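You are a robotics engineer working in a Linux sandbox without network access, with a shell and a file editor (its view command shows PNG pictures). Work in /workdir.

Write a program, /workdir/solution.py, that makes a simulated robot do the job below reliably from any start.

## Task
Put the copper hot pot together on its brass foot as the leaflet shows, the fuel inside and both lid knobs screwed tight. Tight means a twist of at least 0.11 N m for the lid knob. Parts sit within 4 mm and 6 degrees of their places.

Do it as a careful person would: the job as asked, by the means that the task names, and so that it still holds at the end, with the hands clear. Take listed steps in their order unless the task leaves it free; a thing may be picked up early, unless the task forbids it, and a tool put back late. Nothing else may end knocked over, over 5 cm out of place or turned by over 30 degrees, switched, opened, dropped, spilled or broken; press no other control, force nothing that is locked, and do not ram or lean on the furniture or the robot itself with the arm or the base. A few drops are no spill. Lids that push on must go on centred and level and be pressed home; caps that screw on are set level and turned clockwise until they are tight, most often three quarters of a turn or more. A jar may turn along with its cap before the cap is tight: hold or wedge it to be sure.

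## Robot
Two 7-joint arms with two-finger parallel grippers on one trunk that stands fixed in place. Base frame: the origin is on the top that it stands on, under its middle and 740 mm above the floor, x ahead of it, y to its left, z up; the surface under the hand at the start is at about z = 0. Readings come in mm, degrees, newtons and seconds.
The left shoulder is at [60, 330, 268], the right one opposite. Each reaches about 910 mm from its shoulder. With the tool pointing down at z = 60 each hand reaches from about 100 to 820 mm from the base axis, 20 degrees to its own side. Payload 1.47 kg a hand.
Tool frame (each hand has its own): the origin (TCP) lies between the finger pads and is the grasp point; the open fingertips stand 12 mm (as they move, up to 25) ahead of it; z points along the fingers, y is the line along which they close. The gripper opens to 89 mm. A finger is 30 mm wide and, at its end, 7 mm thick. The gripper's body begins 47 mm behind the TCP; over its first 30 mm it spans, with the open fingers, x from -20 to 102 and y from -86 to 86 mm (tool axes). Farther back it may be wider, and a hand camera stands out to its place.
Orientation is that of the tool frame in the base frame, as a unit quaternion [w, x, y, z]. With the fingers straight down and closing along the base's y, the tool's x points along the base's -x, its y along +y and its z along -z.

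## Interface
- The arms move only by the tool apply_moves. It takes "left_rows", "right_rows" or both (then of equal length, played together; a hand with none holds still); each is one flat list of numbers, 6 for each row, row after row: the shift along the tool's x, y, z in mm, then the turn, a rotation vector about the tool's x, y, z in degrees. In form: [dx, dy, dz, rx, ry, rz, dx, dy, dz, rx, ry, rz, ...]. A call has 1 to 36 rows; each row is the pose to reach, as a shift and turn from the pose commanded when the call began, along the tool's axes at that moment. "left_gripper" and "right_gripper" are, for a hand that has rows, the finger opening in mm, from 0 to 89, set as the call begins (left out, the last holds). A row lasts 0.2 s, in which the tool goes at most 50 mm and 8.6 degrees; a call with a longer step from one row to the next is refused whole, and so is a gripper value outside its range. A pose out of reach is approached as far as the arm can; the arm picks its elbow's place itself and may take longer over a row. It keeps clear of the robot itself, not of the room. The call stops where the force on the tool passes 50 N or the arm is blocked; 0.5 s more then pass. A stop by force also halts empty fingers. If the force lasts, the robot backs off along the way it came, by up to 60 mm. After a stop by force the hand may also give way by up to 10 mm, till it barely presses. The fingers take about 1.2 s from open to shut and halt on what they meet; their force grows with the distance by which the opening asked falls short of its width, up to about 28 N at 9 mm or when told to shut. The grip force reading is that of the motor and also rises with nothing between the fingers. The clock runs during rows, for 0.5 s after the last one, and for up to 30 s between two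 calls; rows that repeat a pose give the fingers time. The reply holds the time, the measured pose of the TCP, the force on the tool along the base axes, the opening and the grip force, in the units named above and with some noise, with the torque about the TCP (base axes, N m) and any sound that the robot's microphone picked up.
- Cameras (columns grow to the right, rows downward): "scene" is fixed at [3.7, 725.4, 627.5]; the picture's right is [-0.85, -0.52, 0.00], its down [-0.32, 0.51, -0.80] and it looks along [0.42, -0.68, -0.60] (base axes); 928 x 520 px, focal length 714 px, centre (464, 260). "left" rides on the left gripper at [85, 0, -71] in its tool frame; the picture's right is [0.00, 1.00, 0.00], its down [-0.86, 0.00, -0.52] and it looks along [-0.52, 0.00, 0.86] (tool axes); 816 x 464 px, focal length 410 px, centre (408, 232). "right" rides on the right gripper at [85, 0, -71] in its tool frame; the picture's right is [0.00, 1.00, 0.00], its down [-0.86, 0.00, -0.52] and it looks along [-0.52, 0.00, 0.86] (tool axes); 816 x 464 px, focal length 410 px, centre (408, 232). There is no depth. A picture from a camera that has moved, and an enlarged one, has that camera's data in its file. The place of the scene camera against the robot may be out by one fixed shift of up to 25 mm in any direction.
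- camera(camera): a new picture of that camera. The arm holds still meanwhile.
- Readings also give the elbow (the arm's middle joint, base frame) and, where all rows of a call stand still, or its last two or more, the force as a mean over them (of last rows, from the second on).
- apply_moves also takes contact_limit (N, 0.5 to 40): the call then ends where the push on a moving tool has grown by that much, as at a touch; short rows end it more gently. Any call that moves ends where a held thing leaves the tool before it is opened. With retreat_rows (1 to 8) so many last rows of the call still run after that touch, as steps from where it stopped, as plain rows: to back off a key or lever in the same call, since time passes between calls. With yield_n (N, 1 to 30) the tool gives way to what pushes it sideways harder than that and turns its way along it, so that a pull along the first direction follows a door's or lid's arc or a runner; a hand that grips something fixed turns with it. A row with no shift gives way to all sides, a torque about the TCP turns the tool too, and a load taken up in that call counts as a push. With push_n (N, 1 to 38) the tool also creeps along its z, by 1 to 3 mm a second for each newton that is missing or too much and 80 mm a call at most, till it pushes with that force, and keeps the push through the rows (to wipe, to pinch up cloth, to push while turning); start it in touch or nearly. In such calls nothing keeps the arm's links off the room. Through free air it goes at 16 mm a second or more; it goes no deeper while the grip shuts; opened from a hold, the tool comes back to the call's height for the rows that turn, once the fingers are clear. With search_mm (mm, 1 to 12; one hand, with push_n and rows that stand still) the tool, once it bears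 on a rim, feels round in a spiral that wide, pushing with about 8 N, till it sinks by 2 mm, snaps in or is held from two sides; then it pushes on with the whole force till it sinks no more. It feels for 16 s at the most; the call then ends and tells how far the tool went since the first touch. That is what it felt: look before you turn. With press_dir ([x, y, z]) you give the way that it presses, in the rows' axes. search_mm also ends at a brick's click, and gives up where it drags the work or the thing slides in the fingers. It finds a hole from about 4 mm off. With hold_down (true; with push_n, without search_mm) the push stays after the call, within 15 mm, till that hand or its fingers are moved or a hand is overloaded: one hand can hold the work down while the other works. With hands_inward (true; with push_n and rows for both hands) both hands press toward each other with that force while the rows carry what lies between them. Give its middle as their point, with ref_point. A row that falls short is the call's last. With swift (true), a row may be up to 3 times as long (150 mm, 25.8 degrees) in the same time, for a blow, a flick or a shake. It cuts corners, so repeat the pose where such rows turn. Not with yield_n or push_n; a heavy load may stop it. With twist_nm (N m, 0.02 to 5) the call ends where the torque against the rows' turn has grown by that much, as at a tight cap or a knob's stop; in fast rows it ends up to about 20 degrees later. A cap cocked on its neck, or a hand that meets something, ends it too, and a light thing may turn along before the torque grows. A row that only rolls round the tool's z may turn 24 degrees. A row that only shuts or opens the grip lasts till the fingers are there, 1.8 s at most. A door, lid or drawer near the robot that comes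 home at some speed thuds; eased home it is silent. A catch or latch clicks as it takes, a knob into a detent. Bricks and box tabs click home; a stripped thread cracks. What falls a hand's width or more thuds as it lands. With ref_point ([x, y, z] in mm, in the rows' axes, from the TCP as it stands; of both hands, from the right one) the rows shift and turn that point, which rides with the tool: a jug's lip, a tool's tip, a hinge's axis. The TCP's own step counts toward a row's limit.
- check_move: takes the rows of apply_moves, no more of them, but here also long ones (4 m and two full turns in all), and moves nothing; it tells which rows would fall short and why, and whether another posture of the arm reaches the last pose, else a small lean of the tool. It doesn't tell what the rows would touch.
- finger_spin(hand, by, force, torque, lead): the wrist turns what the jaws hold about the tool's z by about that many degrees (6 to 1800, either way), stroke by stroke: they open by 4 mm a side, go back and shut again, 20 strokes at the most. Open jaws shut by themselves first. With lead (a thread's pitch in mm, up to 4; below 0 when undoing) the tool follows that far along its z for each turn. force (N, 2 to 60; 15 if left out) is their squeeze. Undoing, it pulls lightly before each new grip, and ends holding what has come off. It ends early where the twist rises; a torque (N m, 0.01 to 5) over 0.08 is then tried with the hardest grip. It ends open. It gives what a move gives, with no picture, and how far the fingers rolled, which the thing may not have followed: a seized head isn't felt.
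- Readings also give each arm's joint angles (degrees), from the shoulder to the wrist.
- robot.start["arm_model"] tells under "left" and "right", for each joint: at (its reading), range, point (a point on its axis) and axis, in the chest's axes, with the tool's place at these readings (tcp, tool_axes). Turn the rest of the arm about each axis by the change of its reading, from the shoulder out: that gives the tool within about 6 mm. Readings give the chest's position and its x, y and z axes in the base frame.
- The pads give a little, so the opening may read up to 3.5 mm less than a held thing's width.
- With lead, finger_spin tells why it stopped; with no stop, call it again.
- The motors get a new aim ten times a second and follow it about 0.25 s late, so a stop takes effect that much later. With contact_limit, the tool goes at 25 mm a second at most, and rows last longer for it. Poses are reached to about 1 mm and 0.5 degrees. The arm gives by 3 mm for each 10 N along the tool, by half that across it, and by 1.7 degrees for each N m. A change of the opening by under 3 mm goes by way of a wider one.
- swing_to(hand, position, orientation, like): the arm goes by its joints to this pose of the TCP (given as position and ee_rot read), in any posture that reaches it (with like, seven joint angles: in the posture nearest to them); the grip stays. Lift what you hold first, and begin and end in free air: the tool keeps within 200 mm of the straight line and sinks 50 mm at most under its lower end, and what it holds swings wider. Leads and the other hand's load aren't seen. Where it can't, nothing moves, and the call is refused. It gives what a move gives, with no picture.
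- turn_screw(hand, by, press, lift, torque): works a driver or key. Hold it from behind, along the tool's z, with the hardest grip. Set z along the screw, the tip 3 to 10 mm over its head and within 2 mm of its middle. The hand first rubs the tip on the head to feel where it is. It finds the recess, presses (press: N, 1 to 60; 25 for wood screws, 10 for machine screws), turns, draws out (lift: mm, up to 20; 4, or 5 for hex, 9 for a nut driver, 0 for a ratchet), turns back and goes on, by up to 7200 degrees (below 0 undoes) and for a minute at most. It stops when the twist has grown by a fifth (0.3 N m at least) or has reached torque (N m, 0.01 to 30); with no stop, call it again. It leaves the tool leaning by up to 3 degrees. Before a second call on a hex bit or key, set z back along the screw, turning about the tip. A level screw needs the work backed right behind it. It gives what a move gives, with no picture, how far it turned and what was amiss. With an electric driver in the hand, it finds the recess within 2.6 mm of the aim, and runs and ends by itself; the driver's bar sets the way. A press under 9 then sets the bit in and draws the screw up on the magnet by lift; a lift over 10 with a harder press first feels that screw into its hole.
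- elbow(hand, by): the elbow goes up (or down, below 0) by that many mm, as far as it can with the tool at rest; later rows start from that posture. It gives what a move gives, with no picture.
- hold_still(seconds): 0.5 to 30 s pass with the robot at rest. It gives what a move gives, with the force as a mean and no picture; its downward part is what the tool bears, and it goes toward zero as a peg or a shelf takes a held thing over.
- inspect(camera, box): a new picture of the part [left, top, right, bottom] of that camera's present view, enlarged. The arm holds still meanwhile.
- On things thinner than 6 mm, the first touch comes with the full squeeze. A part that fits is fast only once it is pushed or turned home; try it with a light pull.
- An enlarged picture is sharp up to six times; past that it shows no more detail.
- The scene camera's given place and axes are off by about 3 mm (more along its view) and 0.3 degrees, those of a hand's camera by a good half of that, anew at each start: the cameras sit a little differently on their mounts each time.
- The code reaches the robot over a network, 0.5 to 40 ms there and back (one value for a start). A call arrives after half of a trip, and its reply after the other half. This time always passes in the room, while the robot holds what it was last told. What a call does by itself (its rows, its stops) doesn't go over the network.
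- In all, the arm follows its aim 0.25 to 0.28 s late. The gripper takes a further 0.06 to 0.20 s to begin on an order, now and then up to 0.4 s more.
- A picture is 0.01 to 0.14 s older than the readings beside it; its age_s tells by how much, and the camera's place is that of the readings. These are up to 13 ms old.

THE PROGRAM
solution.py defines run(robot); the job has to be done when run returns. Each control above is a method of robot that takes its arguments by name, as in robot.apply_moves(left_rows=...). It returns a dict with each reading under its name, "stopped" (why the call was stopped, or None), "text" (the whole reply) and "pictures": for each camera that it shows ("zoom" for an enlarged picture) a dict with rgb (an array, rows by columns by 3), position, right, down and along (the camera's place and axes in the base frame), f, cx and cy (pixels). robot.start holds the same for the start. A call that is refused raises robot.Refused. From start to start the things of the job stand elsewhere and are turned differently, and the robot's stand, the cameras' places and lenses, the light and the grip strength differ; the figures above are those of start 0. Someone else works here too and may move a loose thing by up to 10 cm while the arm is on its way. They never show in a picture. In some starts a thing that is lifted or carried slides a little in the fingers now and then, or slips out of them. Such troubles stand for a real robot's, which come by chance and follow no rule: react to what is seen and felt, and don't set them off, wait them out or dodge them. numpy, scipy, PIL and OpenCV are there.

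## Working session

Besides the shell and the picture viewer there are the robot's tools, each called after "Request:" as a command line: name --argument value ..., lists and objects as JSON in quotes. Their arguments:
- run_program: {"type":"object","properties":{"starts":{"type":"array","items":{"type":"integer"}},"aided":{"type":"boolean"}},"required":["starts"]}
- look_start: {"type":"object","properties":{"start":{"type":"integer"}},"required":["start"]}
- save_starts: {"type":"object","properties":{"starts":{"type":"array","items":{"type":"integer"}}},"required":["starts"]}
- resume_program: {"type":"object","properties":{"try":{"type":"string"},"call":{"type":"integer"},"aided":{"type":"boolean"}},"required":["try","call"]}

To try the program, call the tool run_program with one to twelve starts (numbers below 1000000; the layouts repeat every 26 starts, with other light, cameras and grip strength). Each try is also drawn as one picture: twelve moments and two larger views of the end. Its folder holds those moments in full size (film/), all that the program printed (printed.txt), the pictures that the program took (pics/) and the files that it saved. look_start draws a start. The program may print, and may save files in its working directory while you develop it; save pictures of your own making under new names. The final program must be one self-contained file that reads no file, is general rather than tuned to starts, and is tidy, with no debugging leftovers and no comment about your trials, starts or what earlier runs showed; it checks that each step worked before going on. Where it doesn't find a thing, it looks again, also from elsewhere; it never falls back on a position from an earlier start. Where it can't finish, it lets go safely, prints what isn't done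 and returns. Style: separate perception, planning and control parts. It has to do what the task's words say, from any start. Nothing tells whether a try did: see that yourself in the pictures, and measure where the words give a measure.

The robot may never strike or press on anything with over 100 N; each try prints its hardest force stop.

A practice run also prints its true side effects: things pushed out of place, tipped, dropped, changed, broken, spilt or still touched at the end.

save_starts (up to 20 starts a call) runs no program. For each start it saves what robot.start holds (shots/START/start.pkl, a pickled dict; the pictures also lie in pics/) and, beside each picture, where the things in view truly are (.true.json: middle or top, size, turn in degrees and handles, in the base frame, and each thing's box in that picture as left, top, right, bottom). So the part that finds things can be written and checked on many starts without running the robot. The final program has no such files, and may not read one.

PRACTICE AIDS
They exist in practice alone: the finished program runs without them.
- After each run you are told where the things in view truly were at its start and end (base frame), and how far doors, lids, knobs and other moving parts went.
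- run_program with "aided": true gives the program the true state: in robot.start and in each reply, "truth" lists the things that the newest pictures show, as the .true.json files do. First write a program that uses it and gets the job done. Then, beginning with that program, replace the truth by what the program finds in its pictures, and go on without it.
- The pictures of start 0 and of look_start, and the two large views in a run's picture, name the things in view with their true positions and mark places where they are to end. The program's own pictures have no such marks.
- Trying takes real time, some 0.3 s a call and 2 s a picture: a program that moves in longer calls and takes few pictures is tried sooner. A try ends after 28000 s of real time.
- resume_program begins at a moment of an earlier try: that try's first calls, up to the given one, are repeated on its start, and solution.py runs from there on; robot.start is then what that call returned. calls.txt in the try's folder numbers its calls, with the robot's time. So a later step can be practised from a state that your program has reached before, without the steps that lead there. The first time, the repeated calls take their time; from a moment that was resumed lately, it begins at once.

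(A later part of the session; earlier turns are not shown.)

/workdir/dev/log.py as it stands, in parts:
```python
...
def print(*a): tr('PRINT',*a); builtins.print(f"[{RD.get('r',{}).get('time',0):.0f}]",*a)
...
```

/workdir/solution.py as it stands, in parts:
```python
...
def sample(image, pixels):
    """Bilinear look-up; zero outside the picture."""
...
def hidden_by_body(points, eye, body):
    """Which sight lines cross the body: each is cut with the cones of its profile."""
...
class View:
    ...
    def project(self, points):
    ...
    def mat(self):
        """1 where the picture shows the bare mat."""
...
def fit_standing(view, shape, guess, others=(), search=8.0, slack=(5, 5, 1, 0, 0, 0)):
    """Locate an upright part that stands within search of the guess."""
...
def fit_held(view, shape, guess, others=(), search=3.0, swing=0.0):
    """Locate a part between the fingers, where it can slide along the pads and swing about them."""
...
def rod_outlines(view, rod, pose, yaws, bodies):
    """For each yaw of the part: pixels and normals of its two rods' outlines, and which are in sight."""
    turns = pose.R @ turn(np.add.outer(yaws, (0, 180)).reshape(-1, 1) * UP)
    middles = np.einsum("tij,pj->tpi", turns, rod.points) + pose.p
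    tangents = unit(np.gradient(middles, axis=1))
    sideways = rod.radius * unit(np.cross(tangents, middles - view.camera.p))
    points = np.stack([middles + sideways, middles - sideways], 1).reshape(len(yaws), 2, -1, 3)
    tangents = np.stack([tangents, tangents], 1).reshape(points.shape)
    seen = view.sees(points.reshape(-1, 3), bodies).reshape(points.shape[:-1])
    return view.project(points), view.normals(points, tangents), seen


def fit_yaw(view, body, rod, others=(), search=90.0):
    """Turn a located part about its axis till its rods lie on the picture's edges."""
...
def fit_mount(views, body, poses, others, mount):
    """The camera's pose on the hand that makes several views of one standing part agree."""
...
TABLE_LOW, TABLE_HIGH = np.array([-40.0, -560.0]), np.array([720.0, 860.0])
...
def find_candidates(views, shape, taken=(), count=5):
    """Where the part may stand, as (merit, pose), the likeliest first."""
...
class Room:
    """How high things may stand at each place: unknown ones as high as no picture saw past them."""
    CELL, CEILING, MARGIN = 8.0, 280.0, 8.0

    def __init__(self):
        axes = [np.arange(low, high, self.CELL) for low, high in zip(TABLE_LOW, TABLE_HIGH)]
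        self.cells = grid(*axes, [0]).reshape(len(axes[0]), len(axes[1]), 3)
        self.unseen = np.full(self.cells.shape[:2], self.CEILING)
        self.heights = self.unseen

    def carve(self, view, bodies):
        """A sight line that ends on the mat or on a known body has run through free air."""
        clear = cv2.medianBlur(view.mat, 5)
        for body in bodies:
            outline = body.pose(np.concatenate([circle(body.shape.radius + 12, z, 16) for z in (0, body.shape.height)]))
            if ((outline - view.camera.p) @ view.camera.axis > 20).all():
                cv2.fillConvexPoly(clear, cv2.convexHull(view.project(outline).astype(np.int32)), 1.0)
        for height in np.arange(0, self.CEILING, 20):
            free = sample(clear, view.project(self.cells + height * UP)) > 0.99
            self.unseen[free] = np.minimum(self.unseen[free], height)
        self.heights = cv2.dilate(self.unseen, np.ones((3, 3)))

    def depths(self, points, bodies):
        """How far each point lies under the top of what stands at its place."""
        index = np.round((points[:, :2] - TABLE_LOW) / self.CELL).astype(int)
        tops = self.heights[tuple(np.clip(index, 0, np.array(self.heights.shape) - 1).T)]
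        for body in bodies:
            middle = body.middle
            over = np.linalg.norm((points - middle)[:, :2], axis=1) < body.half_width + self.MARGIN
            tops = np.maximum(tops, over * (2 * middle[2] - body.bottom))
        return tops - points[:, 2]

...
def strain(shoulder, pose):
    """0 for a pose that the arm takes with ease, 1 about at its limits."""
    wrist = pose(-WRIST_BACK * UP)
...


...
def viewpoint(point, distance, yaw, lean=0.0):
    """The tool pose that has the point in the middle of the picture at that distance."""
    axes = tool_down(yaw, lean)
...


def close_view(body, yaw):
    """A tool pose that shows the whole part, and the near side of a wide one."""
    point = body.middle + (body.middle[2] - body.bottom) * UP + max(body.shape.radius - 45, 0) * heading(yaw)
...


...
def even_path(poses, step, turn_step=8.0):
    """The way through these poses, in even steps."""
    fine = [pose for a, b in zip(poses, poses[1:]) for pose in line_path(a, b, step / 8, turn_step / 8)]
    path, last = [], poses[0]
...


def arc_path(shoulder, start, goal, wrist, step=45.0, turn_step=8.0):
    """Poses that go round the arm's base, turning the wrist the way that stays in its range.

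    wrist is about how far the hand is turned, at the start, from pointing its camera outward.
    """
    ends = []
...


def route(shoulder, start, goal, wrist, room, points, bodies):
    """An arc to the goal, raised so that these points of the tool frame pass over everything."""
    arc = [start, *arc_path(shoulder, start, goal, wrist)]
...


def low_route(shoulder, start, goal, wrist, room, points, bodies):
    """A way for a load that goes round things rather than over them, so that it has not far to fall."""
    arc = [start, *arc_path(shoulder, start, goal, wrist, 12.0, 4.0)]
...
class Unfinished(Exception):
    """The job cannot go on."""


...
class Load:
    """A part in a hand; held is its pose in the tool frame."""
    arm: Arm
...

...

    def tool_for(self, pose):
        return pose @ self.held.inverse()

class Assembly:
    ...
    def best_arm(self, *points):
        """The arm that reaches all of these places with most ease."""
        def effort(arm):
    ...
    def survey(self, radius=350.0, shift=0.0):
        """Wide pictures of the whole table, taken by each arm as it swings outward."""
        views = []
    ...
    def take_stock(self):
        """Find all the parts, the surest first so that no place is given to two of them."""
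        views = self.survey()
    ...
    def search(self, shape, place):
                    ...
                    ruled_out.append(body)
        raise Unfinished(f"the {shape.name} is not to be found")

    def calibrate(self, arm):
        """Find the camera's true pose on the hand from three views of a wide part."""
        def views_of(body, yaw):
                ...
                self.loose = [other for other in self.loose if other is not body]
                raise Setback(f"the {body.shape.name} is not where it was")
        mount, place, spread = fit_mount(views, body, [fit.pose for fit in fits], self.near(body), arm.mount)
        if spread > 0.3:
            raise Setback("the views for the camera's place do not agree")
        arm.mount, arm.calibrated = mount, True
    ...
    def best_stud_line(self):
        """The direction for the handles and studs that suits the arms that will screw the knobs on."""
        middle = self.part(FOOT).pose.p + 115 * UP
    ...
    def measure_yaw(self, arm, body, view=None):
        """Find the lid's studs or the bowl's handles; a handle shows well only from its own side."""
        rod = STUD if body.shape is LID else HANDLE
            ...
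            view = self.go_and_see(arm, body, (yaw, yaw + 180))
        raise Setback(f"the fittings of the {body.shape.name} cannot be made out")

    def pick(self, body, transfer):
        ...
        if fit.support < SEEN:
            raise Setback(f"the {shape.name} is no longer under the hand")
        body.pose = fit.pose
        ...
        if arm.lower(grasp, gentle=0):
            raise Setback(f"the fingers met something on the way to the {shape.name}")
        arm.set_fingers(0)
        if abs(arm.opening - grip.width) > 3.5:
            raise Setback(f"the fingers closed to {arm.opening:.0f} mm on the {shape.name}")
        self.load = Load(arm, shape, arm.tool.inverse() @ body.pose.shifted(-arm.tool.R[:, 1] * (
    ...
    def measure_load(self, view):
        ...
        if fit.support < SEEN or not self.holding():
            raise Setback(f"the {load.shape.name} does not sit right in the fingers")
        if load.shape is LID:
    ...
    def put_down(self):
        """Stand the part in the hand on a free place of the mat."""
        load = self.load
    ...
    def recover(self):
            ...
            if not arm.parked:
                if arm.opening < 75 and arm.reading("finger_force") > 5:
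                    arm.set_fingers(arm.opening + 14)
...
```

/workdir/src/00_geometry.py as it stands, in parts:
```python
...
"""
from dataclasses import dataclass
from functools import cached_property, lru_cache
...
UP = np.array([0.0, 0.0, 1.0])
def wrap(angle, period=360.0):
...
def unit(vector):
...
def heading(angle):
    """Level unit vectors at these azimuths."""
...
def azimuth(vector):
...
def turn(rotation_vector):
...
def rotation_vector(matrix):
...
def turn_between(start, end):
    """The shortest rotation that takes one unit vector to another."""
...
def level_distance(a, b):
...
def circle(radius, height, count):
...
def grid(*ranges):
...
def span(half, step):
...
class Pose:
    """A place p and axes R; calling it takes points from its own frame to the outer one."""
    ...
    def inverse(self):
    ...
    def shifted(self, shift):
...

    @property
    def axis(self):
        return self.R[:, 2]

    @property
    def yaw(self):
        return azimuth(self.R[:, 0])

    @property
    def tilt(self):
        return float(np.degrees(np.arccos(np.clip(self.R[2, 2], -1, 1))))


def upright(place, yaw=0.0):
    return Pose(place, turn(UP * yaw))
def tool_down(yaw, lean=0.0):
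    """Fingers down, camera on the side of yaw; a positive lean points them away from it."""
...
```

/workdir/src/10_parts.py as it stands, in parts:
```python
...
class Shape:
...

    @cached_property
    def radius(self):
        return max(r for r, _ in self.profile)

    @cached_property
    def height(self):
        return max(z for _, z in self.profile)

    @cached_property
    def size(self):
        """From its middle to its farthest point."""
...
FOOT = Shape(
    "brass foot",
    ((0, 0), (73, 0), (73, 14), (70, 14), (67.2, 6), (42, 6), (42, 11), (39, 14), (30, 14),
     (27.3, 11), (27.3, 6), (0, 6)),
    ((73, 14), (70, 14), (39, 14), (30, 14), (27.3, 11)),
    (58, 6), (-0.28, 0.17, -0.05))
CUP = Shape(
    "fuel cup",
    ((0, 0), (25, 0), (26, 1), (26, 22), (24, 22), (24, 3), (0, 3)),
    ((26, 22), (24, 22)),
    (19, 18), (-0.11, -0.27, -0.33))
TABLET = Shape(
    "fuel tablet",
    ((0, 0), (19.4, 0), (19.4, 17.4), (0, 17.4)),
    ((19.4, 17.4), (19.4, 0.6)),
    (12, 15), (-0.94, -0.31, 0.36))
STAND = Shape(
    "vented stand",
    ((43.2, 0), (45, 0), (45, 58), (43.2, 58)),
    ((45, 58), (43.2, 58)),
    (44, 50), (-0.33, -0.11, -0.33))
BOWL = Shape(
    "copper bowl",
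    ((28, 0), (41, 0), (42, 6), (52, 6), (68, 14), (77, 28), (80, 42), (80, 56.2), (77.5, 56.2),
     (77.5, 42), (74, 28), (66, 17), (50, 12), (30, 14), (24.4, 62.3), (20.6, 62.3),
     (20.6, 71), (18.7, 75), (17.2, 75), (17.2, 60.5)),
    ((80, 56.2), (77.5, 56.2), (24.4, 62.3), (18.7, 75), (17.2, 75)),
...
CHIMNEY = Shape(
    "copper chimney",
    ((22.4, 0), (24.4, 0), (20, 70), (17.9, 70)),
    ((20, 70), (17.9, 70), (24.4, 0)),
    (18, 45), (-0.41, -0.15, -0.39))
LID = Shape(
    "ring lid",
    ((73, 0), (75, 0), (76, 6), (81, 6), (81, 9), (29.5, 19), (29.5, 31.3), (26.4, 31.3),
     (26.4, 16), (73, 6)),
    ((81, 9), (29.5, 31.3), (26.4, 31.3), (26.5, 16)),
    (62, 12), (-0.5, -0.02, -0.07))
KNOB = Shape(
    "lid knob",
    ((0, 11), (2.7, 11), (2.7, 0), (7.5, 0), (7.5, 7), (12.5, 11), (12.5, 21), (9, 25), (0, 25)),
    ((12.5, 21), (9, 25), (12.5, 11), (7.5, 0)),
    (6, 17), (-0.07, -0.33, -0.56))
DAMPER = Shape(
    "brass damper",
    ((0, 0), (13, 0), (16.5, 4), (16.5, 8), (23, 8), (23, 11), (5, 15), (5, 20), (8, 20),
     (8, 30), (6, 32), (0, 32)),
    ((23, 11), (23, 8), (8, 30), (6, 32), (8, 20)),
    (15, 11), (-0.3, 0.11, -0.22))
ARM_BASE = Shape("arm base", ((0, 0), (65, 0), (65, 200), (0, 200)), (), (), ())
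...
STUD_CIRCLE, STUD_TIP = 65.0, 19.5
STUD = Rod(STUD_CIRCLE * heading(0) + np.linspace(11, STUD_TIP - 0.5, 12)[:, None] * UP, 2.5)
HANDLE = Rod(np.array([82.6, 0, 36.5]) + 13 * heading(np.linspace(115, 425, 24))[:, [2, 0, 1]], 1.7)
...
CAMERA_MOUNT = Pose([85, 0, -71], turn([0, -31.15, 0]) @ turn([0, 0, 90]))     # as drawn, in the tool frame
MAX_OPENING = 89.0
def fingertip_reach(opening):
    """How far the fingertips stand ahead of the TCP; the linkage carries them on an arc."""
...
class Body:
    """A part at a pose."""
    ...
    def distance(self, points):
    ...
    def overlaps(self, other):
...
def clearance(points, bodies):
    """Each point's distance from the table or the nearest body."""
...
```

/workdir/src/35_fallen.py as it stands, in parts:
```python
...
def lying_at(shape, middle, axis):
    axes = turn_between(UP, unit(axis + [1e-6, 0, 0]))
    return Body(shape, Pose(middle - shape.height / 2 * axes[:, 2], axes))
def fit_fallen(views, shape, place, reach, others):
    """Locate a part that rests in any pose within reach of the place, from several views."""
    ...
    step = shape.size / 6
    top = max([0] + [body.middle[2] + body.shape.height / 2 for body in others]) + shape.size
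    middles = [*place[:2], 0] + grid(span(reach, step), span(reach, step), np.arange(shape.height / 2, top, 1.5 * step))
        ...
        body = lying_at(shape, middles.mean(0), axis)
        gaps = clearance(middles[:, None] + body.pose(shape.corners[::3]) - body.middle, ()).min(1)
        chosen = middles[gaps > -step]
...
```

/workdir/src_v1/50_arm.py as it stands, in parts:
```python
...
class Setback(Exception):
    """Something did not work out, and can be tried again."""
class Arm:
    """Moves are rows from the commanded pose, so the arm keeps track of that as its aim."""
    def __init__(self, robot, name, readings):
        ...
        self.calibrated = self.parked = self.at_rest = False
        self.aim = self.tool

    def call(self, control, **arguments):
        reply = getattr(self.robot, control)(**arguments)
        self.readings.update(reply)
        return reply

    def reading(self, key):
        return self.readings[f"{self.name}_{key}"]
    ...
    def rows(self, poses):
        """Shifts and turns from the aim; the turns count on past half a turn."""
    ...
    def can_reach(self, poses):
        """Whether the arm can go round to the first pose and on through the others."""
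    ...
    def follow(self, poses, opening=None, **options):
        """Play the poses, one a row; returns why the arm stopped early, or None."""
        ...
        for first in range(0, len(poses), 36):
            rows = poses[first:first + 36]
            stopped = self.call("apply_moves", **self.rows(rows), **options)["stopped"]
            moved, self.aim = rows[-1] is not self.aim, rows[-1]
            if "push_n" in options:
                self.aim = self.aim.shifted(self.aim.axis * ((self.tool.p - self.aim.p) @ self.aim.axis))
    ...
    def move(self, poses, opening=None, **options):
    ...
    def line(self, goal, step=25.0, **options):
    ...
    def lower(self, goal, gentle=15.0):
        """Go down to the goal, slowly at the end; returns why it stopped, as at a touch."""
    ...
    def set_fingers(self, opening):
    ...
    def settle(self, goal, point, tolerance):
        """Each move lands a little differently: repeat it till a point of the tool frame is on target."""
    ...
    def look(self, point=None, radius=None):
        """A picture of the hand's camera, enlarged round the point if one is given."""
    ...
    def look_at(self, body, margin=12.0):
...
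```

```bash
cd /workdir && python3 - <<'E'
import re
p='src/10_parts.py'; s=open(p).read()
s=re.sub(r'''    @cached_property
    def corners\(self\):.*?self.profile\]\)

''','''    @cached_property
    def skin(self):
        """Points on the circles through the corners of its profile."""
        return np.concatenate([circle(r, z, 24) for r, z in self.profile])

    @cached_property
    def reversible(self):
        return set(self.profile) == {(r, self.height - z) for r, z in self.profile}

''',s,flags=re.S)
s=re.sub(r'''    @property
    def bottom\(self\):.*?np.sin\(tilt\)

''','''    @property
    def bottom(self):
        return float(self.pose(self.shape.skin)[:, 2].min())

    @property
    def top(self):
        return float(self.pose(self.shape.skin)[:, 2].max())

    @property
    def on_its_feet(self):
        """Whether it stands upright on the table."""
        return self.pose.tilt < 4 and self.pose.p[2] < 3

''',s,flags=re.S)
open(p,'w').write(s)
p='src/35_fallen.py'; s=open(p).read()
s=s.replace('shape.corners[::3]','shape.skin[::3]').replace('body.middle[2] + body.shape.height / 2 for','body.top for')
s=s.replace('''    axes = turn_between(UP, unit(axis + [1e-6, 0, 0]))''','''    axes = turn_between(UP, unit(axis + [1e-6, 0, 0]) * (-1 if shape.reversible and axis[2] < 0 else 1))''')
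open(p,'w').write(s)
E
cat > src/40_plan.py <<'E'

# ======================================================================================
# Planning: the steps, the free room, grasps and paths
# ======================================================================================

@dataclass(frozen=True)
class Step:
    shape: Shape
    base: Shape             # the part that carries it
    seat: float             # height of its underside over that part's


STEPS = (
    Step(CUP, FOOT, 6), Step(TABLET, CUP, 3), Step(STAND, FOOT, 6), Step(BOWL, STAND, 50),
    Step(CHIMNEY, BOWL, 62.3), Step(LID, BOWL, 50.2), Step(KNOB, LID, 9.5), Step(KNOB, LID, 9.5),
    Step(DAMPER, CHIMNEY, 62))


@dataclass(frozen=True)
class Grip:
    """How an upright part is taken to the pot."""
    width: float            # of the part where the fingers close on it
    tips: float             # height of the fingertips on the part
    floor: float = 2.0      # the lowest that the corner of a leaning finger may go
    lean: float = 20.0      # the most that the hand may lean
    offset: float = 0.0     # of the hand from the part's axis, along the closing line

    @property
    def open(self):
        return self.width + 16


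GRIPS = {
    CUP: Grip(52, 12, floor=10.5), TABLET: Grip(39, 10.5), STAND: Grip(5, 42, offset=43),
    BOWL: Grip(41, 63.5, floor=63, lean=10), CHIMNEY: Grip(42.5, 52), LID: Grip(59, 20, floor=19.5, lean=10),
    KNOB: Grip(25, 10, lean=0), DAMPER: Grip(16, 17, floor=14.5)}


@dataclass(frozen=True)
class Hold:
    """How a part in any pose can be taken: the fingers close on this point of its section."""
    width: float
    radius: float
    height: float
    endwise: bool = False   # they close along its axis, not across it


HOLDS = {
    CUP: (Hold(52, 0, 14), Hold(7.3, 22.4, 16), Hold(22, 20, 11, endwise=True)),
    TABLET: (Hold(39, 0, 9), Hold(17.4, 10, 8.7, endwise=True)),
    STAND: (Hold(5, 43, 48), Hold(5, 43, 10), Hold(58, 42, 29, endwise=True)),
    BOWL: (Hold(41, 0, 69), Hold(4, 78, 50)),
    CHIMNEY: (Hold(44.4, 0, 35), Hold(42, 0, 58), Hold(47.5, 0, 12), Hold(70, 19, 35, endwise=True)),
    LID: (Hold(59, 0, 27), Hold(9, 72, 5.5, endwise=True)),
    KNOB: (Hold(25, 0, 15), Hold(25, 3, 12.5, endwise=True)),
    DAMPER: (Hold(16, 0, 25), Hold(46, 0, 9.5))}

YAWS = np.arange(-180.0, 180.0, 15.0)
CLEARANCE = 16.0                            # of the hand and its load over what they pass
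APPROACH = 90.0                             # the last, straight part of the way to a fallen part
WRIST_BACK, WRIST_INWARD = 247.0, 76.0      # from the TCP to the wrist's middle
LEANS = grid(np.arange(-50, 40, 5), (0, -35, 35))       # leans and rolls that the hand can take at the table


def tool_yaw(pose):
    return azimuth(pose.R[:, 1]) + 90


@lru_cache
def hand_points(opening, dense=False):
    """Points on the fingers, the palm, the camera and the wrist, in the tool frame."""
    tip, inner = fingertip_reach(opening), opening / 2
    backs = (0, 5, 10, 15, 22, 30, 38, tip + 47) if dense else (0, 15, 38, tip + 47)
    outside = [(inner + np.interp(back, (0, 15, 38, tip + 47), (8, 15, 30, 42)), tip - back) for back in backs]
    inside = [(inner, tip - back) for back in (backs if dense else (0,))]
    fingers = [(x, side * y, z) for x in span(15.5, 7.75 if dense else 15.5) for side in (1, -1) for y, z in inside + outside]
    return np.concatenate([fingers, grid((-38, 0, 38), (-50, -17, 17, 50), [-77]), grid((55, 80, 106), (-20, 20), [-55]),
                           circle(50, -150, 8), circle(60, 40 - WRIST_BACK, 8)])


def envelope(shape):
    """Points under a part and round its top."""
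    levels = ((0.3, 0), (0.7, 0), (1.05, 0), (1.05, shape.height))
    return np.concatenate([circle(share * shape.radius, height, 12) for share, height in levels])


class Room:
    """How high things may stand at each place: unknown ones as high as no picture saw past them."""
    CELL, CEILING, MARGIN = 8.0, 280.0, 8.0

    def __init__(self):
        axes = [np.arange(low, high, self.CELL) for low, high in zip(TABLE_LOW, TABLE_HIGH)]
        self.cells = grid(*axes, [0]).reshape(len(axes[0]), len(axes[1]), 3)
        self.unseen = np.full(self.cells.shape[:2], self.CEILING)
        self.heights = self.unseen
        self.far_edge = TABLE_HIGH[0]       # of the mat; a wall may stand behind it

    def carve(self, view, bodies):
        """A sight line that ends on the mat or on a known body has run through free air."""
        clear = cv2.medianBlur(view.mat, 5)
        for body in bodies:
            outline = body.pose(np.concatenate([circle(body.shape.radius + 12, z, 16) for z in (0, body.shape.height)]))
            if ((outline - view.camera.p) @ view.camera.axis > 20).all():
                cv2.fillConvexPoly(clear, cv2.convexHull(view.project(outline).astype(np.int32)), 1.0)
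        for height in np.arange(0, self.CEILING, 20):
            free = sample(clear, view.project(self.cells + height * UP)) > 0.99
            self.unseen[free] = np.minimum(self.unseen[free], height)
        self.heights = cv2.dilate(self.unseen, np.ones((3, 3)))
        self.far_edge = self.cells[self.heights == 0][:, 0].max(initial=560)

    def depths(self, points, bodies):
        """How far each point lies under the top of what stands at its place."""
        index = np.round((points[:, :2] - TABLE_LOW) / self.CELL).astype(int)
        tops = self.heights[tuple(np.clip(index, 0, np.array(self.heights.shape) - 1).T)]
        for body in bodies:
            over = np.linalg.norm((points - body.middle)[:, :2], axis=1) < body.half_width + self.MARGIN
            if over.any():
                tops = np.maximum(tops, over * body.top)
        return tops - points[:, 2]

    def risk(self, points, bodies):
        """0 for points in free air, about 1 where several of them would hit something."""
        beyond = points[:, 0].max() - self.far_edge
        return float(np.clip(self.depths(points, bodies), 0, 15).sum()) / 60 + ramp(beyond, -50, -25)

    def free_places(self, shape, bodies):
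        """Places on the mat that can take the part, and the room that is left round it at each."""
        free = np.array([self.depths(self.cells.reshape(-1, 3), bodies) <= 0], np.uint8).reshape(self.heights.shape)
        room = cv2.distanceTransform(np.pad(free, 1), cv2.DIST_L2, 5)[1:-1, 1:-1] * self.CELL - shape.size
        fits = room > min(25, room.max() - 8)
        return self.cells[fits], room[fits]


class Scene:
    """What stands where."""

    def __init__(self):
        self.room = Room()
        self.loose = []         # parts that are still to be fitted, where they were last seen
        self.built = []         # the pot so far, from the foot up

    def part(self, shape):
        return next(body for body in self.built if body.shape is shape)

    def others(self, body=None):
        return [other for other in self.loose + self.built if other is not body]

    def around(self, place, body=None):
        return [other for other in self.others(body) if level_distance(other.middle, place) < 150 + other.shape.size]

    def near(self, body):
        return self.around(body.middle, body)

    def knobs(self):
        return [body for body in self.built if body.shape is KNOB]

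    def seats(self, step):
        """Where the step's part may go; the yaw of a knob's seat points away from the chimney."""
        base = self.part(step.base).pose
        if step.shape is not KNOB:
            return [upright(base.p + step.seat * UP, base.yaw)]
        studs = [upright(base(STUD_CIRCLE * heading(side)) + step.seat * UP, base.yaw + side) for side in (0, 180)]
        return [stud for stud in studs if all(level_distance(stud.p, knob.pose.p) > 30 for knob in self.knobs())]

    def seat(self, step, place):
        return min(self.seats(step), key=lambda seat: level_distance(seat.p, place))

    def is_seated(self, step, body):
        """Whether the part is on its seat; a knob need only be over its stud."""
        seat = self.seat(step, body.pose.p).p
        rise = body.pose.p[2] - seat[2]
        return level_distance(body.pose.p, seat) < 3.3 and body.pose.tilt < 4.5 and -2.8 < rise < (5 if step.shape is KNOB else 2.5)


def ramp(value, easy, limit):
    return max(0.0, (value - easy) / (limit - easy)) ** 2


def strain(shoulder, pose):
    """0 for a pose that the arm takes with ease, 1 about at its limits."""
    wrist = pose(-WRIST_BACK * UP)
    stretch = np.hypot(level_distance(wrist, shoulder) - WRIST_INWARD, wrist[2] - shoulder[2])
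    twist = abs(wrap(tool_yaw(pose) - azimuth(wrist - shoulder)))
    gap = np.linalg.norm((pose(hand_points(40)) - shoulder)[:, :2], axis=1).min()
    return ramp(stretch, 560, 650) + ramp(stretch, 165, 134) + ramp(twist, 120, 172) + ramp(gap, 120, 70)


def grasp_pose(shape, pose, yaw, lean=0.0):
    """The tool's pose round an upright part."""
    grip, axes = GRIPS[shape], tool_down(yaw, lean)
    tips = max(grip.tips, grip.floor + 15 * abs(np.sin(np.radians(lean))))
    return Pose(pose.p + tips * UP + grip.offset * axes[:, 1] - fingertip_reach(grip.width) * axes[:, 2], axes)


def hold_poses(body, hold):
    """Places and axes of the tool, from about above, that close on a part in any pose, and how
    far off the middle of the pads each has it."""
    around, swing, side = grid(YAWS + azimuth(body.pose.R[2]), np.radians(YAWS), (1, -1)).T
    outward, along = (heading(around + by) @ body.pose.R.T for by in (0, 90))
    axis = np.broadcast_to(body.pose.axis, outward.shape)
    closing, third = (axis, outward) if hold.endwise else (outward, axis)
    closing, approach = side[:, None] * closing, np.cos(swing)[:, None] * third + np.sin(swing)[:, None] * along
    usable = (approach[:, 2] < -0.6) & (abs(closing[:, 2]) < 0.65) & ((side > 0) | (hold.radius > 0))
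    axes = np.stack([np.cross(closing, approach), closing, approach], -1)[usable]
    contacts = body.pose(hold.height * UP) + hold.radius * outward[usable]
    pads = grid((0, -8, 8), [0], (-11, -5))
    places = contacts - np.einsum("nij,pj->pni", axes, pads + fingertip_reach(hold.width) * UP)
    return places.reshape(-1, 3), np.tile(axes, (len(pads), 1, 1)), np.linalg.norm(pads - pads[0], axis=1).repeat(len(axes))


def righting(axes_in_hand):
    """The hand's axes that stand a part most nearly upright, and a cost for the tilt that is left."""
    options = np.array([tool_down(0, lean) @ turn([roll, 0, 0]) for lean, roll in LEANS])
    tilts = np.degrees(np.arccos(np.clip(axes_in_hand @ options[:, 2].T, -1, 1)))
    costs = 0.002 * tilts + 0.025 * np.maximum(tilts - 10, 0) + abs(LEANS) @ (0.001, 0.012)
    return options[costs.argmin(-1)], costs.min(-1)


def scraping(points, bodies):
    """0 for points clear of the bodies and the table, growing as more of them touch."""
    return 0.25 * np.clip(1.5 - clearance(points, bodies), 0, 3).sum(-1)


def viewpoint(point, distance, yaw):
    """The tool pose that has the point in the middle of the picture at that distance."""
    axes = tool_down(yaw)
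    return Pose(point - axes @ CAMERA_MOUNT(distance * UP), axes)


def close_view(body, yaw):
    """A tool pose that shows the whole part, and the near side of a wide one."""
    point = np.array([*body.middle[:2], body.top]) + max(body.shape.radius - 45, 0) * heading(yaw)
    return viewpoint(point, max(190, 3 * body.shape.radius), yaw)


def line_path(start, goal, step=45.0, turn_step=8.0):
    rotation = rotation_vector(goal.R @ start.R.T)
    count = int(max(1, np.ceil(np.linalg.norm(goal.p - start.p) / step), np.ceil(np.linalg.norm(rotation) / turn_step)))
    return [Pose(start.p + share * (goal.p - start.p), turn(share * rotation) @ start.R)
            for share in np.arange(1, count + 1) / count]


def even_path(poses, step, turn_step=8.0):
    """The way through these poses, in even steps."""
    fine = [pose for a, b in zip(poses, poses[1:]) for pose in line_path(a, b, step / 8, turn_step / 8)]
    path, last = [], poses[0]
    for pose, following in zip(fine, fine[1:]):
        ahead = last.inverse() @ following
        if np.linalg.norm(ahead.p) > step or np.linalg.norm(rotation_vector(ahead.R)) > turn_step:
            path.append(pose)
            last = pose
    return path + fine[-1:]


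def arc_path(shoulder, start, goal, wrist, step=45.0, turn_step=7.5):
    """Poses that go round the arm's base, turning the wrist the way that stays in its range.

    wrist is about how far the hand is turned, at the start, from pointing its camera outward.
    """
    ends = []
    for pose, near in ((start, wrist), (goal, 0.0)):
        bearing = azimuth(pose.p - shoulder)
        yaw = bearing + near + wrap(tool_yaw(pose) - bearing - near)
        lean = rotation_vector(tool_down(yaw).T @ pose.R)
        ends.append([level_distance(pose.p, shoulder), bearing, pose.p[2], yaw, *lean])
    first, last = np.array(ends)
    change = abs(last - first)
    length = np.linalg.norm([change[0], max(first[0], last[0]) * np.radians(change[1]), change[2]])
    count = int(max(1, np.ceil(length / step), np.ceil((change[3] + np.linalg.norm(change[4:])) / turn_step)))
    bounds = (max(start.p[0], goal.p[0], shoulder[0] + 390), np.inf)
    return [Pose([*np.minimum((shoulder + radius * heading(bearing))[:2], bounds), z], tool_down(yaw) @ turn(lean))
            for radius, bearing, z, yaw, *lean in np.linspace(first, last, count + 1)[1:]]


def route(shoulder, start, goal, wrist, room, points, bodies):
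    """An arc to the goal, raised so that these points of the tool frame pass over everything."""
    arc = [start, *arc_path(shoulder, start, goal, wrist)]
    height = CLEARANCE + max(pose.p[2] + room.depths(pose(points), bodies).max() for pose in arc)
    raised = [pose.shifted(max(height - pose.p[2], 0) * UP) for pose in arc]
    return line_path(start, raised[0]) + raised[1:] + line_path(raised[-1], goal)


def low_route(shoulder, start, goal, wrist, room, points, bodies):
    """A way for a load that goes round things rather than over them, so that it has not far to fall."""
    arc = [start, *arc_path(shoulder, start, goal, wrist, 12.0, 4.0)]
    places, axes = np.array([pose.p for pose in arc]), np.array([pose.R for pose in arc])
    offsets = np.einsum("tij,pj->tpi", axes, points)
    sideways = unit(np.cross(UP, goal.p - start.p))
    phase = np.linspace(0, np.pi, len(arc))[:, None]
    options = []
    for bow, wave in product(span(160, 32), span(50, 25)):
        way = places + (bow * np.sin(phase) + wave * np.sin(2 * phase)) * sideways
        swept = way[:, None] + offsets
        needed = way[:, 2] + room.depths(swept.reshape(-1, 3), bodies).reshape(len(arc), -1).max(1) + CLEARANCE
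        steps = np.linalg.norm(np.diff(way[:, :2], axis=0, prepend=way[:1, :2]), axis=1)
        apart = abs(np.subtract.outer(steps.cumsum(), steps.cumsum()))
        way[:, 2] = (needed - 4 * np.maximum(apart - 12, 0)).max(1)
        effort = max(strain(shoulder, Pose(place, R)) for place, R in zip(way[::4], axes[::4]))
        effort += ramp(swept[..., 0].max() - room.far_edge, -50, -25)
        options.append((steps @ (way[:, 2] + offsets[..., 2].min(1)) + 4000 * effort + abs(bow) + abs(wave), way))
    way = min(options, key=lambda option: option[0])[1]
    return even_path([start, *map(Pose, way, axes), goal], 30.0)

E
cat > src/45_choose.py <<'E'

# ======================================================================================
# Planning: choosing the arm, the view and the grasp
# ======================================================================================

@dataclass
class Transfer:
    """One way to take an upright part from the table to its seat."""
    cost: float
    arm: "Arm"
    yaw: float
    lean: float
    final_yaw: float
    target: np.ndarray
    stroke: float = 0.0     # how far the hand can turn clockwise there


@dataclass
class Rescue:
    """One way to take a part that has fallen, or stands where it cannot be taken as usual."""
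    cost: float
    arm: "Arm"
    width: float
    grasp: Pose

    @property
    def hover(self):
        return self.grasp.shifted(-APPROACH * self.grasp.axis)


@dataclass
class Load:
    """A part in a hand; held is its pose in the tool frame."""
    arm: "Arm"
    shape: Shape
    held: Pose
    width: float

    @property
    def body(self):
        return Body(self.shape, self.arm.tool @ self.held)

    @property
    def points(self):
        return np.concatenate([hand_points(round(self.width)), self.held(envelope(self.shape))])

    def tool_for(self, pose):
        return pose @ self.held.inverse()


def cheapest_first(options):
    return sorted(options, key=lambda option: option.cost)


class Planner:
    """Ranks ways to do a thing. A cost is 0 for an easy way and about 1 for a doubtful one."""

    def __init__(self, scene, arms):
        self.scene, self.arms = scene, arms
        self.unrest = 0.0       # a random share in every cost, so that a way that failed is not repeated
        self.random = np.random.default_rng(0)

    def cost(self, arm, pose, opening, bodies):
        risk = self.scene.room.risk(pose(hand_points(opening)), bodies)
        return strain(arm.shoulder, pose) + risk + self.unrest * self.random.random()

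    def view_cost(self, arm, pose, point=None):
        wrist = wrap(tool_yaw(pose) - azimuth(pose.p - arm.shoulder))
        cost = self.cost(arm, pose, MAX_OPENING, self.scene.others()) + 0.002 * abs(wrist - arm.wrist)
        if point is not None:
            cost += any(hidden_by_body(point[None], pose(CAMERA_MOUNT.p), body)[0] for body in self.scene.around(point))
        return cost

    def best_arm(self, *places):
        """The arm that reaches all of these places with most ease."""
        def effort(arm):
            reaches = [level_distance(place, arm.shoulder) for place in places]
            return sum(ramp(reach, 480, 680) + ramp(reach, 230, 110) for reach in reaches) + 0.2 * arm.parked
        return min(self.arms, key=effort)

    def calibration(self, arm):
        """A wide part in full sight, and three poses round it."""
        def views_of(body, yaw):
            point = body.pose(body.shape.height * UP)
            return [viewpoint(point, distance, yaw + turn_by) for turn_by, distance in ((-90, 225), (0, 300), (90, 225))]

        def cost(option):
            return sum(self.view_cost(arm, pose) for pose in views_of(*option)) + 0.5 * (option[0].shape is not FOOT)

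        wide = (FOOT, BOWL, LID)
        bodies = [body for body in self.scene.loose if body.shape in wide and body.on_its_feet]
        bodies += [body for body in self.scene.built if body.shape in wide][-1:]
        body, yaw = min(product(bodies, YAWS[::2]), key=cost)
        return body, views_of(body, yaw)[::-1 if arm.wrist > 0 else 1]

    def picks(self, arm, body, lean):
        """(yaw, cost) of the grasps round an upright part that have room."""
        opening, others = GRIPS[body.shape].open, self.scene.others(body)
        for yaw in YAWS:
            grasp = grasp_pose(body.shape, body.pose, yaw, lean)
            if self.scene.room.risk(grasp(hand_points(opening)), others) < 0.6:
                looking = self.view_cost(arm, close_view(body, yaw))
                yield yaw, self.cost(arm, grasp, opening, others) + 0.5 * looking + 0.03 * abs(lean) + 0.3 * arm.parked

    def transfers(self, step, body, wanted_yaw=None):
        grip, seat = GRIPS[body.shape], self.scene.seats(step)[0]
        others = [other for other in self.scene.loose if other is not body]

        @lru_cache(None)
        def place_cost(arm, yaw, lean):
            return self.cost(arm, grasp_pose(body.shape, seat, yaw, lean), grip.open, others)

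        options = []
        for arm, lean in product(self.arms, span(grip.lean, 10.0)):
            for yaw, cost in self.picks(arm, body, lean):
                for final in YAWS if wanted_yaw is None else yaw + wanted_yaw - body.pose.yaw + np.array([0, 180]):
                    twists = [wrap(a - azimuth(p - arm.shoulder)) for a, p in ((yaw, body.pose.p), (final, seat.p))]
                    total = cost + place_cost(arm, final, lean) + 0.002 * abs(twists[0] - twists[1])
                    options.append(Transfer(total, arm, yaw, lean, final, seat.p))
        return cheapest_first(options)

    def strokes(self, arm, seat):
        """The turns of a knob on this seat that keep the fingers clear of the chimney."""
        options = []
        for first, sweep in ((40, 80), (40, 50), (10, 50), (40, 25), (-15, 25)):
            ends = [grasp_pose(KNOB, seat, seat.yaw + first - by) for by in (0, sweep)]
            twists = [wrap(tool_yaw(pose) - azimuth(pose.p - arm.shoulder)) for pose in ends]
            if twists[0] > twists[1]:
                others = [body for body in self.scene.loose if level_distance(body.pose.p, seat.p) > 10]
                cost = sum(self.cost(arm, pose, GRIPS[KNOB].open, others) for pose in ends) + 0.03 * (80 - sweep)
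                options.append(Transfer(cost, arm, seat.yaw + first, 0.0, seat.yaw + first, seat.p, sweep))
        return cheapest_first(options)

    def knob_transfers(self, step, body):
        options = []
        for arm in self.arms:
            strokes = [stroke for seat in self.scene.seats(step) for stroke in self.strokes(arm, seat)]
            options += [replace(stroke, cost=stroke.cost + cost, yaw=yaw)
                        for yaw, cost in self.picks(arm, body, 0.0) for stroke in strokes]
        return cheapest_first(options)

    def lid_grips(self):
        """Grasps of the seated lid's collar between its knobs."""
        lid, opening = self.scene.part(LID), GRIPS[LID].open
        yaws = lid.pose.yaw + np.add.outer((0, 180), (0, -20, 20)).ravel()
        return cheapest_first(
            Transfer(self.cost(arm, grasp_pose(LID, lid.pose, yaw), opening, self.scene.loose) + 0.3 * arm.parked
                     + 0.01 * abs(wrap(yaw - lid.pose.yaw, 180)), arm, yaw, 0.0, yaw, lid.pose.p)
            for arm, yaw in product(self.arms, yaws))

    def best_stud_line(self):
        """The direction for the handles and studs that suits the arms that will screw the knobs on."""
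        middle = self.scene.part(FOOT).pose.p + 115 * UP
        knobs = [body.pose.p for body in self.scene.loose if body.shape is KNOB]
        arms = [self.best_arm(middle, *knobs[index:index + 1]) for index in (0, 1)]

        def cost(yaw):
            seats = [upright(middle + STUD_CIRCLE * heading(side), side) for side in (yaw, yaw + 180)]
            return sum(min((stroke.cost for stroke in self.strokes(arm, seat)), default=9) for arm, seat in zip(arms, seats))
        return min(YAWS, key=cost)

    def rescues(self, body):
        """Grasps of a part in any pose that fit in beside it and let the hand right it."""
        bodies, options = [body, *self.scene.near(body)], []
        for rank, hold in enumerate(HOLDS[body.shape]):
            places, axes, off_centre = hold_poses(body, hold)
            points = hand_points(min(hold.width + 12, MAX_OPENING), dense=True)
            costs = 0.15 * rank + 0.03 * off_centre + 0.5 * (1 + axes[:, 2, 2]) + righting(body.pose.axis @ axes)[1]
            for back in (0, 12, 28, 50, APPROACH):
                hopeful = costs < 8
                swept = places[hopeful, None] + (points - back * UP) @ axes[hopeful].transpose(0, 2, 1)
                costs[hopeful] += scraping(swept, bodies)
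            for index, arm in product(np.argsort(costs)[:150], self.arms):
                option = Rescue(costs[index] + 0.3 * arm.parked, arm, hold.width, Pose(places[index], axes[index]))
                option.cost += self.cost(arm, option.grasp, round(hold.width + 12), ())
                option.cost += 0.5 * self.cost(arm, option.hover, MAX_OPENING, self.scene.others(body))
                options.append(option)
        return [option for option in cheapest_first(options) if option.cost < 8]

    def way_out(self, load):
        """The shift, straight up or back along the fingers, that frees a rescued part."""
        tool, bodies = load.arm.tool, self.scene.near(load.body)
        skin = np.concatenate([load.body.pose(load.shape.skin), tool(hand_points(round(load.width)))])
        way = min((UP, -tool.axis), key=lambda way: scraping(skin + np.arange(8, 100, 8)[:, None, None] * way, bodies).sum())
        lengths = np.arange(CLEARANCE, 200, 8)
        return way * next((length for length in lengths
                           if self.scene.room.depths(tool(load.points) + length * way, bodies).max() < 0), APPROACH)

    def put_downs(self, load):
        """Tool poses that stand the load, as upright as may be, on a free place from where it can go to the pot."""
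        places, room = self.scene.room.free_places(load.shape, self.scene.others())
        costs = 0.001 * np.linalg.norm((places - load.body.middle)[:, :2], axis=1) + 0.01 * np.maximum(75 - room, 0)
        for arm in (load.arm, self.best_arm(self.scene.part(FOOT).pose.p)):
            costs += 0.005 * np.maximum(abs(np.linalg.norm((places - arm.shoulder)[:, :2], axis=1) - 390) - 130, 0)
        axes, options = righting(load.held.axis)[0], []
        for _ in range(6):
            index = costs.argmin()
            for yaw in YAWS:
                tool = Pose([0, 0, 0], turn(UP * yaw) @ axes)
                body = Body(load.shape, tool @ load.held)
                lowest = min(body.bottom, tool(hand_points(round(load.width)))[:, 2].min())
                tool = tool.shifted(places[index] - [*body.middle[:2], lowest])
                options.append((costs[index] + self.view_cost(load.arm, tool.shifted(2 * UP)), tool))
            costs[np.linalg.norm(places - places[index], axis=1) < 40] += 10
        return [tool for _, tool in sorted(options, key=lambda option: option[0])]


E
sed -i 's/^from dataclasses import dataclass$/from collections import Counter\nfrom dataclasses import dataclass, replace/' src/00_geometry.py
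python3 - <<'E'
p='/workdir/src/50_arm.py'; s=open(p).read()
s=s.replace('''        reply = getattr(self.robot, control)(**arguments)
''','''        try:
            reply = getattr(self.robot, control)(**arguments)
        except self.robot.Refused as refusal:
            raise Setback(f"{control} was refused: {refusal}")
''')
s=s.replace('''            stopped = self.call("apply_moves", **self.rows(rows), **options)["stopped"]
''','''            reply = self.call("apply_moves", **self.rows(rows), **options)
            stopped = reply["stopped"] and reply["stopped"].split(";")[0]
''')
open(p,'w').write(s)
E
cat > src/60_task.py <<'E'

# ======================================================================================
# Control: getting about, looking and handling
# ======================================================================================

SEEN = 0.6                  # least support of a fit that is believed
SURE = 0.75                 # least support that rules out a part lying askew


class Unfinished(Exception):
    """The job cannot go on."""


class Worker:
    """Both arms, of which one works while the other is parked."""

    def __init__(self, robot):
        readings = dict(robot.start)
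        self.arms = [Arm(robot, name, readings) for name in ("right", "left")]
        self.scene = Scene()
        self.planner = Planner(self.scene, self.arms)
        self.load = None

    # ---- getting about ---------------------------------------------------------------

    def use(self, arm):
        for other in self.arms:
            if other is not arm and not other.parked:
                self.park(other)

    def park(self, arm):
        bearing = 60 * arm.side
        wrist = np.clip(arm.wrist, -100, 100)
        self.travel(arm, Pose([*(arm.shoulder + 330 * heading(bearing))[:2], 330], tool_down(bearing + wrist)))
        arm.parked = True

    def travel(self, arm, goal):
        """Go there over everything in the way; an empty hand opens wide."""
        room, bodies = self.scene.room, self.scene.others()
        if self.load and self.load.arm is arm:
            arm.move(low_route(arm.shoulder, arm.aim, goal, arm.wrist, room, self.load.points, bodies))
        else:
            arm.move(route(arm.shoulder, arm.aim, goal, arm.wrist, room, hand_points(MAX_OPENING), bodies), MAX_OPENING)

    def go_to_view(self, arm, poses, point=None, wish=lambda yaw: 0.0):
        """Go to the best of the poses that is in reach; wish is a further cost of a yaw."""
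        self.use(arm)
        for pose in sorted(poses, key=lambda pose: self.planner.view_cost(arm, pose, point) + wish(tool_yaw(pose)))[:8]:
            if arm.can_reach([pose]):
                return self.travel(arm, pose)
        raise Setback("no place to look from is in reach")

    def go_and_see(self, arm, body, yaw=None, period=360):
        """A close view of the body, from the side of yaw if that can be done."""
        point = body.middle + body.shape.size * UP if body.on_its_feet else None
        if yaw is None:
            self.go_to_view(arm, [close_view(body, side) for side in YAWS], point)
        else:
            self.go_to_view(arm, [close_view(body, yaw + by) for by in YAWS], point, lambda side: 0.02 * abs(wrap(side - yaw, period)))
        return arm.look_at(body, 25)

    def views_round(self, arm, point, distance, radius, apart):
        """Ever more views of a place, each from a new side."""
        views = []
        while True:
            def crowding(yaw):
                return sum(ramp(abs(wrap(yaw - tool_yaw(view.tool))), apart, 0.5 * apart) for view in views)
            self.go_to_view(arm, [viewpoint(point, distance, yaw) for yaw in YAWS], point, crowding)
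            views.append(arm.look(point, radius))
            yield views

    # ---- finding things --------------------------------------------------------------

    def survey(self, radius=350.0, shift=0.0):
        """Wide pictures of the whole table, taken by each arm as it swings outward."""
        views = []
        for arm in self.arms:
            if arm.side > 0 or self.scene.built:
                self.use(arm)
            for bearing in (np.arange(-30, 100 if arm.side > 0 else 20, 40) + shift) * arm.side:
                place = arm.shoulder + radius * heading(bearing)
                self.travel(arm, Pose([*place[:2], 400], tool_down(bearing + 90 * arm.side)))
                views.append(arm.look())
        return views

    def map_room(self, views):
        bases = [Body(ARM_BASE, upright([*arm.shoulder[:2], 0])) for arm in self.arms]
        for view in views:
            self.scene.room.carve(view, self.scene.others() + bases)

    def take_stock(self):
        """Find all the parts, the surest first so that no place is given to two of them."""
        views, loose = self.survey(), self.scene.loose
        wanted = [FOOT] + [step.shape for step in STEPS]
        found = [(merit, shape, pose) for shape in dict.fromkeys(wanted) for merit, pose in find_candidates(views, shape)]
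        for merit, shape, pose in sorted(found, key=lambda entry: -entry[0]):
            body = Body(shape, pose)
            if merit > 0.2 and shape in wanted and not any(body.overlaps(other) for other in loose):
                wanted.remove(shape)
                loose.append(body)
        self.map_room(views)

    def calibrate(self, arm):
        """Find the camera's true pose on the hand from three views of a wide part."""
        self.use(arm)
        if arm.calibrated:
            return
        body, poses = self.planner.calibration(arm)
        views, fits, near = [], [], self.scene.near(body)
        for pose in poses:
            self.travel(arm, pose)
            views.append(arm.look_at(body, 20))
            fits.append(fit_standing(views[-1], body.shape, body.pose, near, search=20))
            if fits[-1].support < SEEN:
                self.forget(body)
                raise Setback(f"the {body.shape.name} is not where it was")
        mount, place, spread = fit_mount(views, body, [fit.pose for fit in fits], near, arm.mount)
        if spread > 0.3:
            raise Setback("the views for the camera's place do not agree")
        arm.mount, arm.calibrated = mount, True
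        body.pose = Pose(place, body.pose.R)

    def forget(self, body):
        if body in self.scene.loose:
            self.scene.loose.remove(body)

    def examine(self, arm, body, yaw=None):
        """Look closely at a part that should stand on the table; True if it does."""
        fit = fit_standing(self.go_and_see(arm, body, yaw), body.shape, body.pose, self.scene.near(body), search=20)
        if fit.support >= SURE:
            body.pose = fit.pose
        return fit.support >= SURE

    def look_closely(self, shape, place, reach):
        """The part, if it stands or lies within reach of the place."""
        arm, others = self.planner.best_arm(place), self.scene.around(place)
        if shape is not FOOT:
            self.calibrate(arm)
        for views in self.views_round(arm, place, 240 + shape.size, reach + shape.size, 70):
            if len(views) == 1 and place[2] < shape.size:
                fit = fit_standing(views[0], shape, upright([*place[:2], 0]), others, search=reach)
                if fit.support >= SURE:
                    return Body(shape, fit.pose)
            if len(views) == 3:
                fit = fit_fallen(views, shape, place, reach, others)
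                return Body(shape, fit.pose) if fit.support >= SEEN else None

    def look_over(self, shape, body):
        """Where the part may have landed on or against the body."""
        arm, others = self.planner.best_arm(body.middle), self.scene.around(body.middle)
        self.calibrate(arm)
        top = max(other.top for other in others if level_distance(other.middle, body.middle) < 30)
        point, reach = np.array([*body.middle[:2], top / 2]), body.shape.radius + shape.size + 15
        for views in self.views_round(arm, point, 330 + top / 2, reach + 20, 90):
            if len(views) == 4:
                fit = fit_fallen(views, shape, point, reach, others)
                return Body(shape, fit.pose).middle if fit.support >= 0.35 else None

    def leads(self, shape, place):
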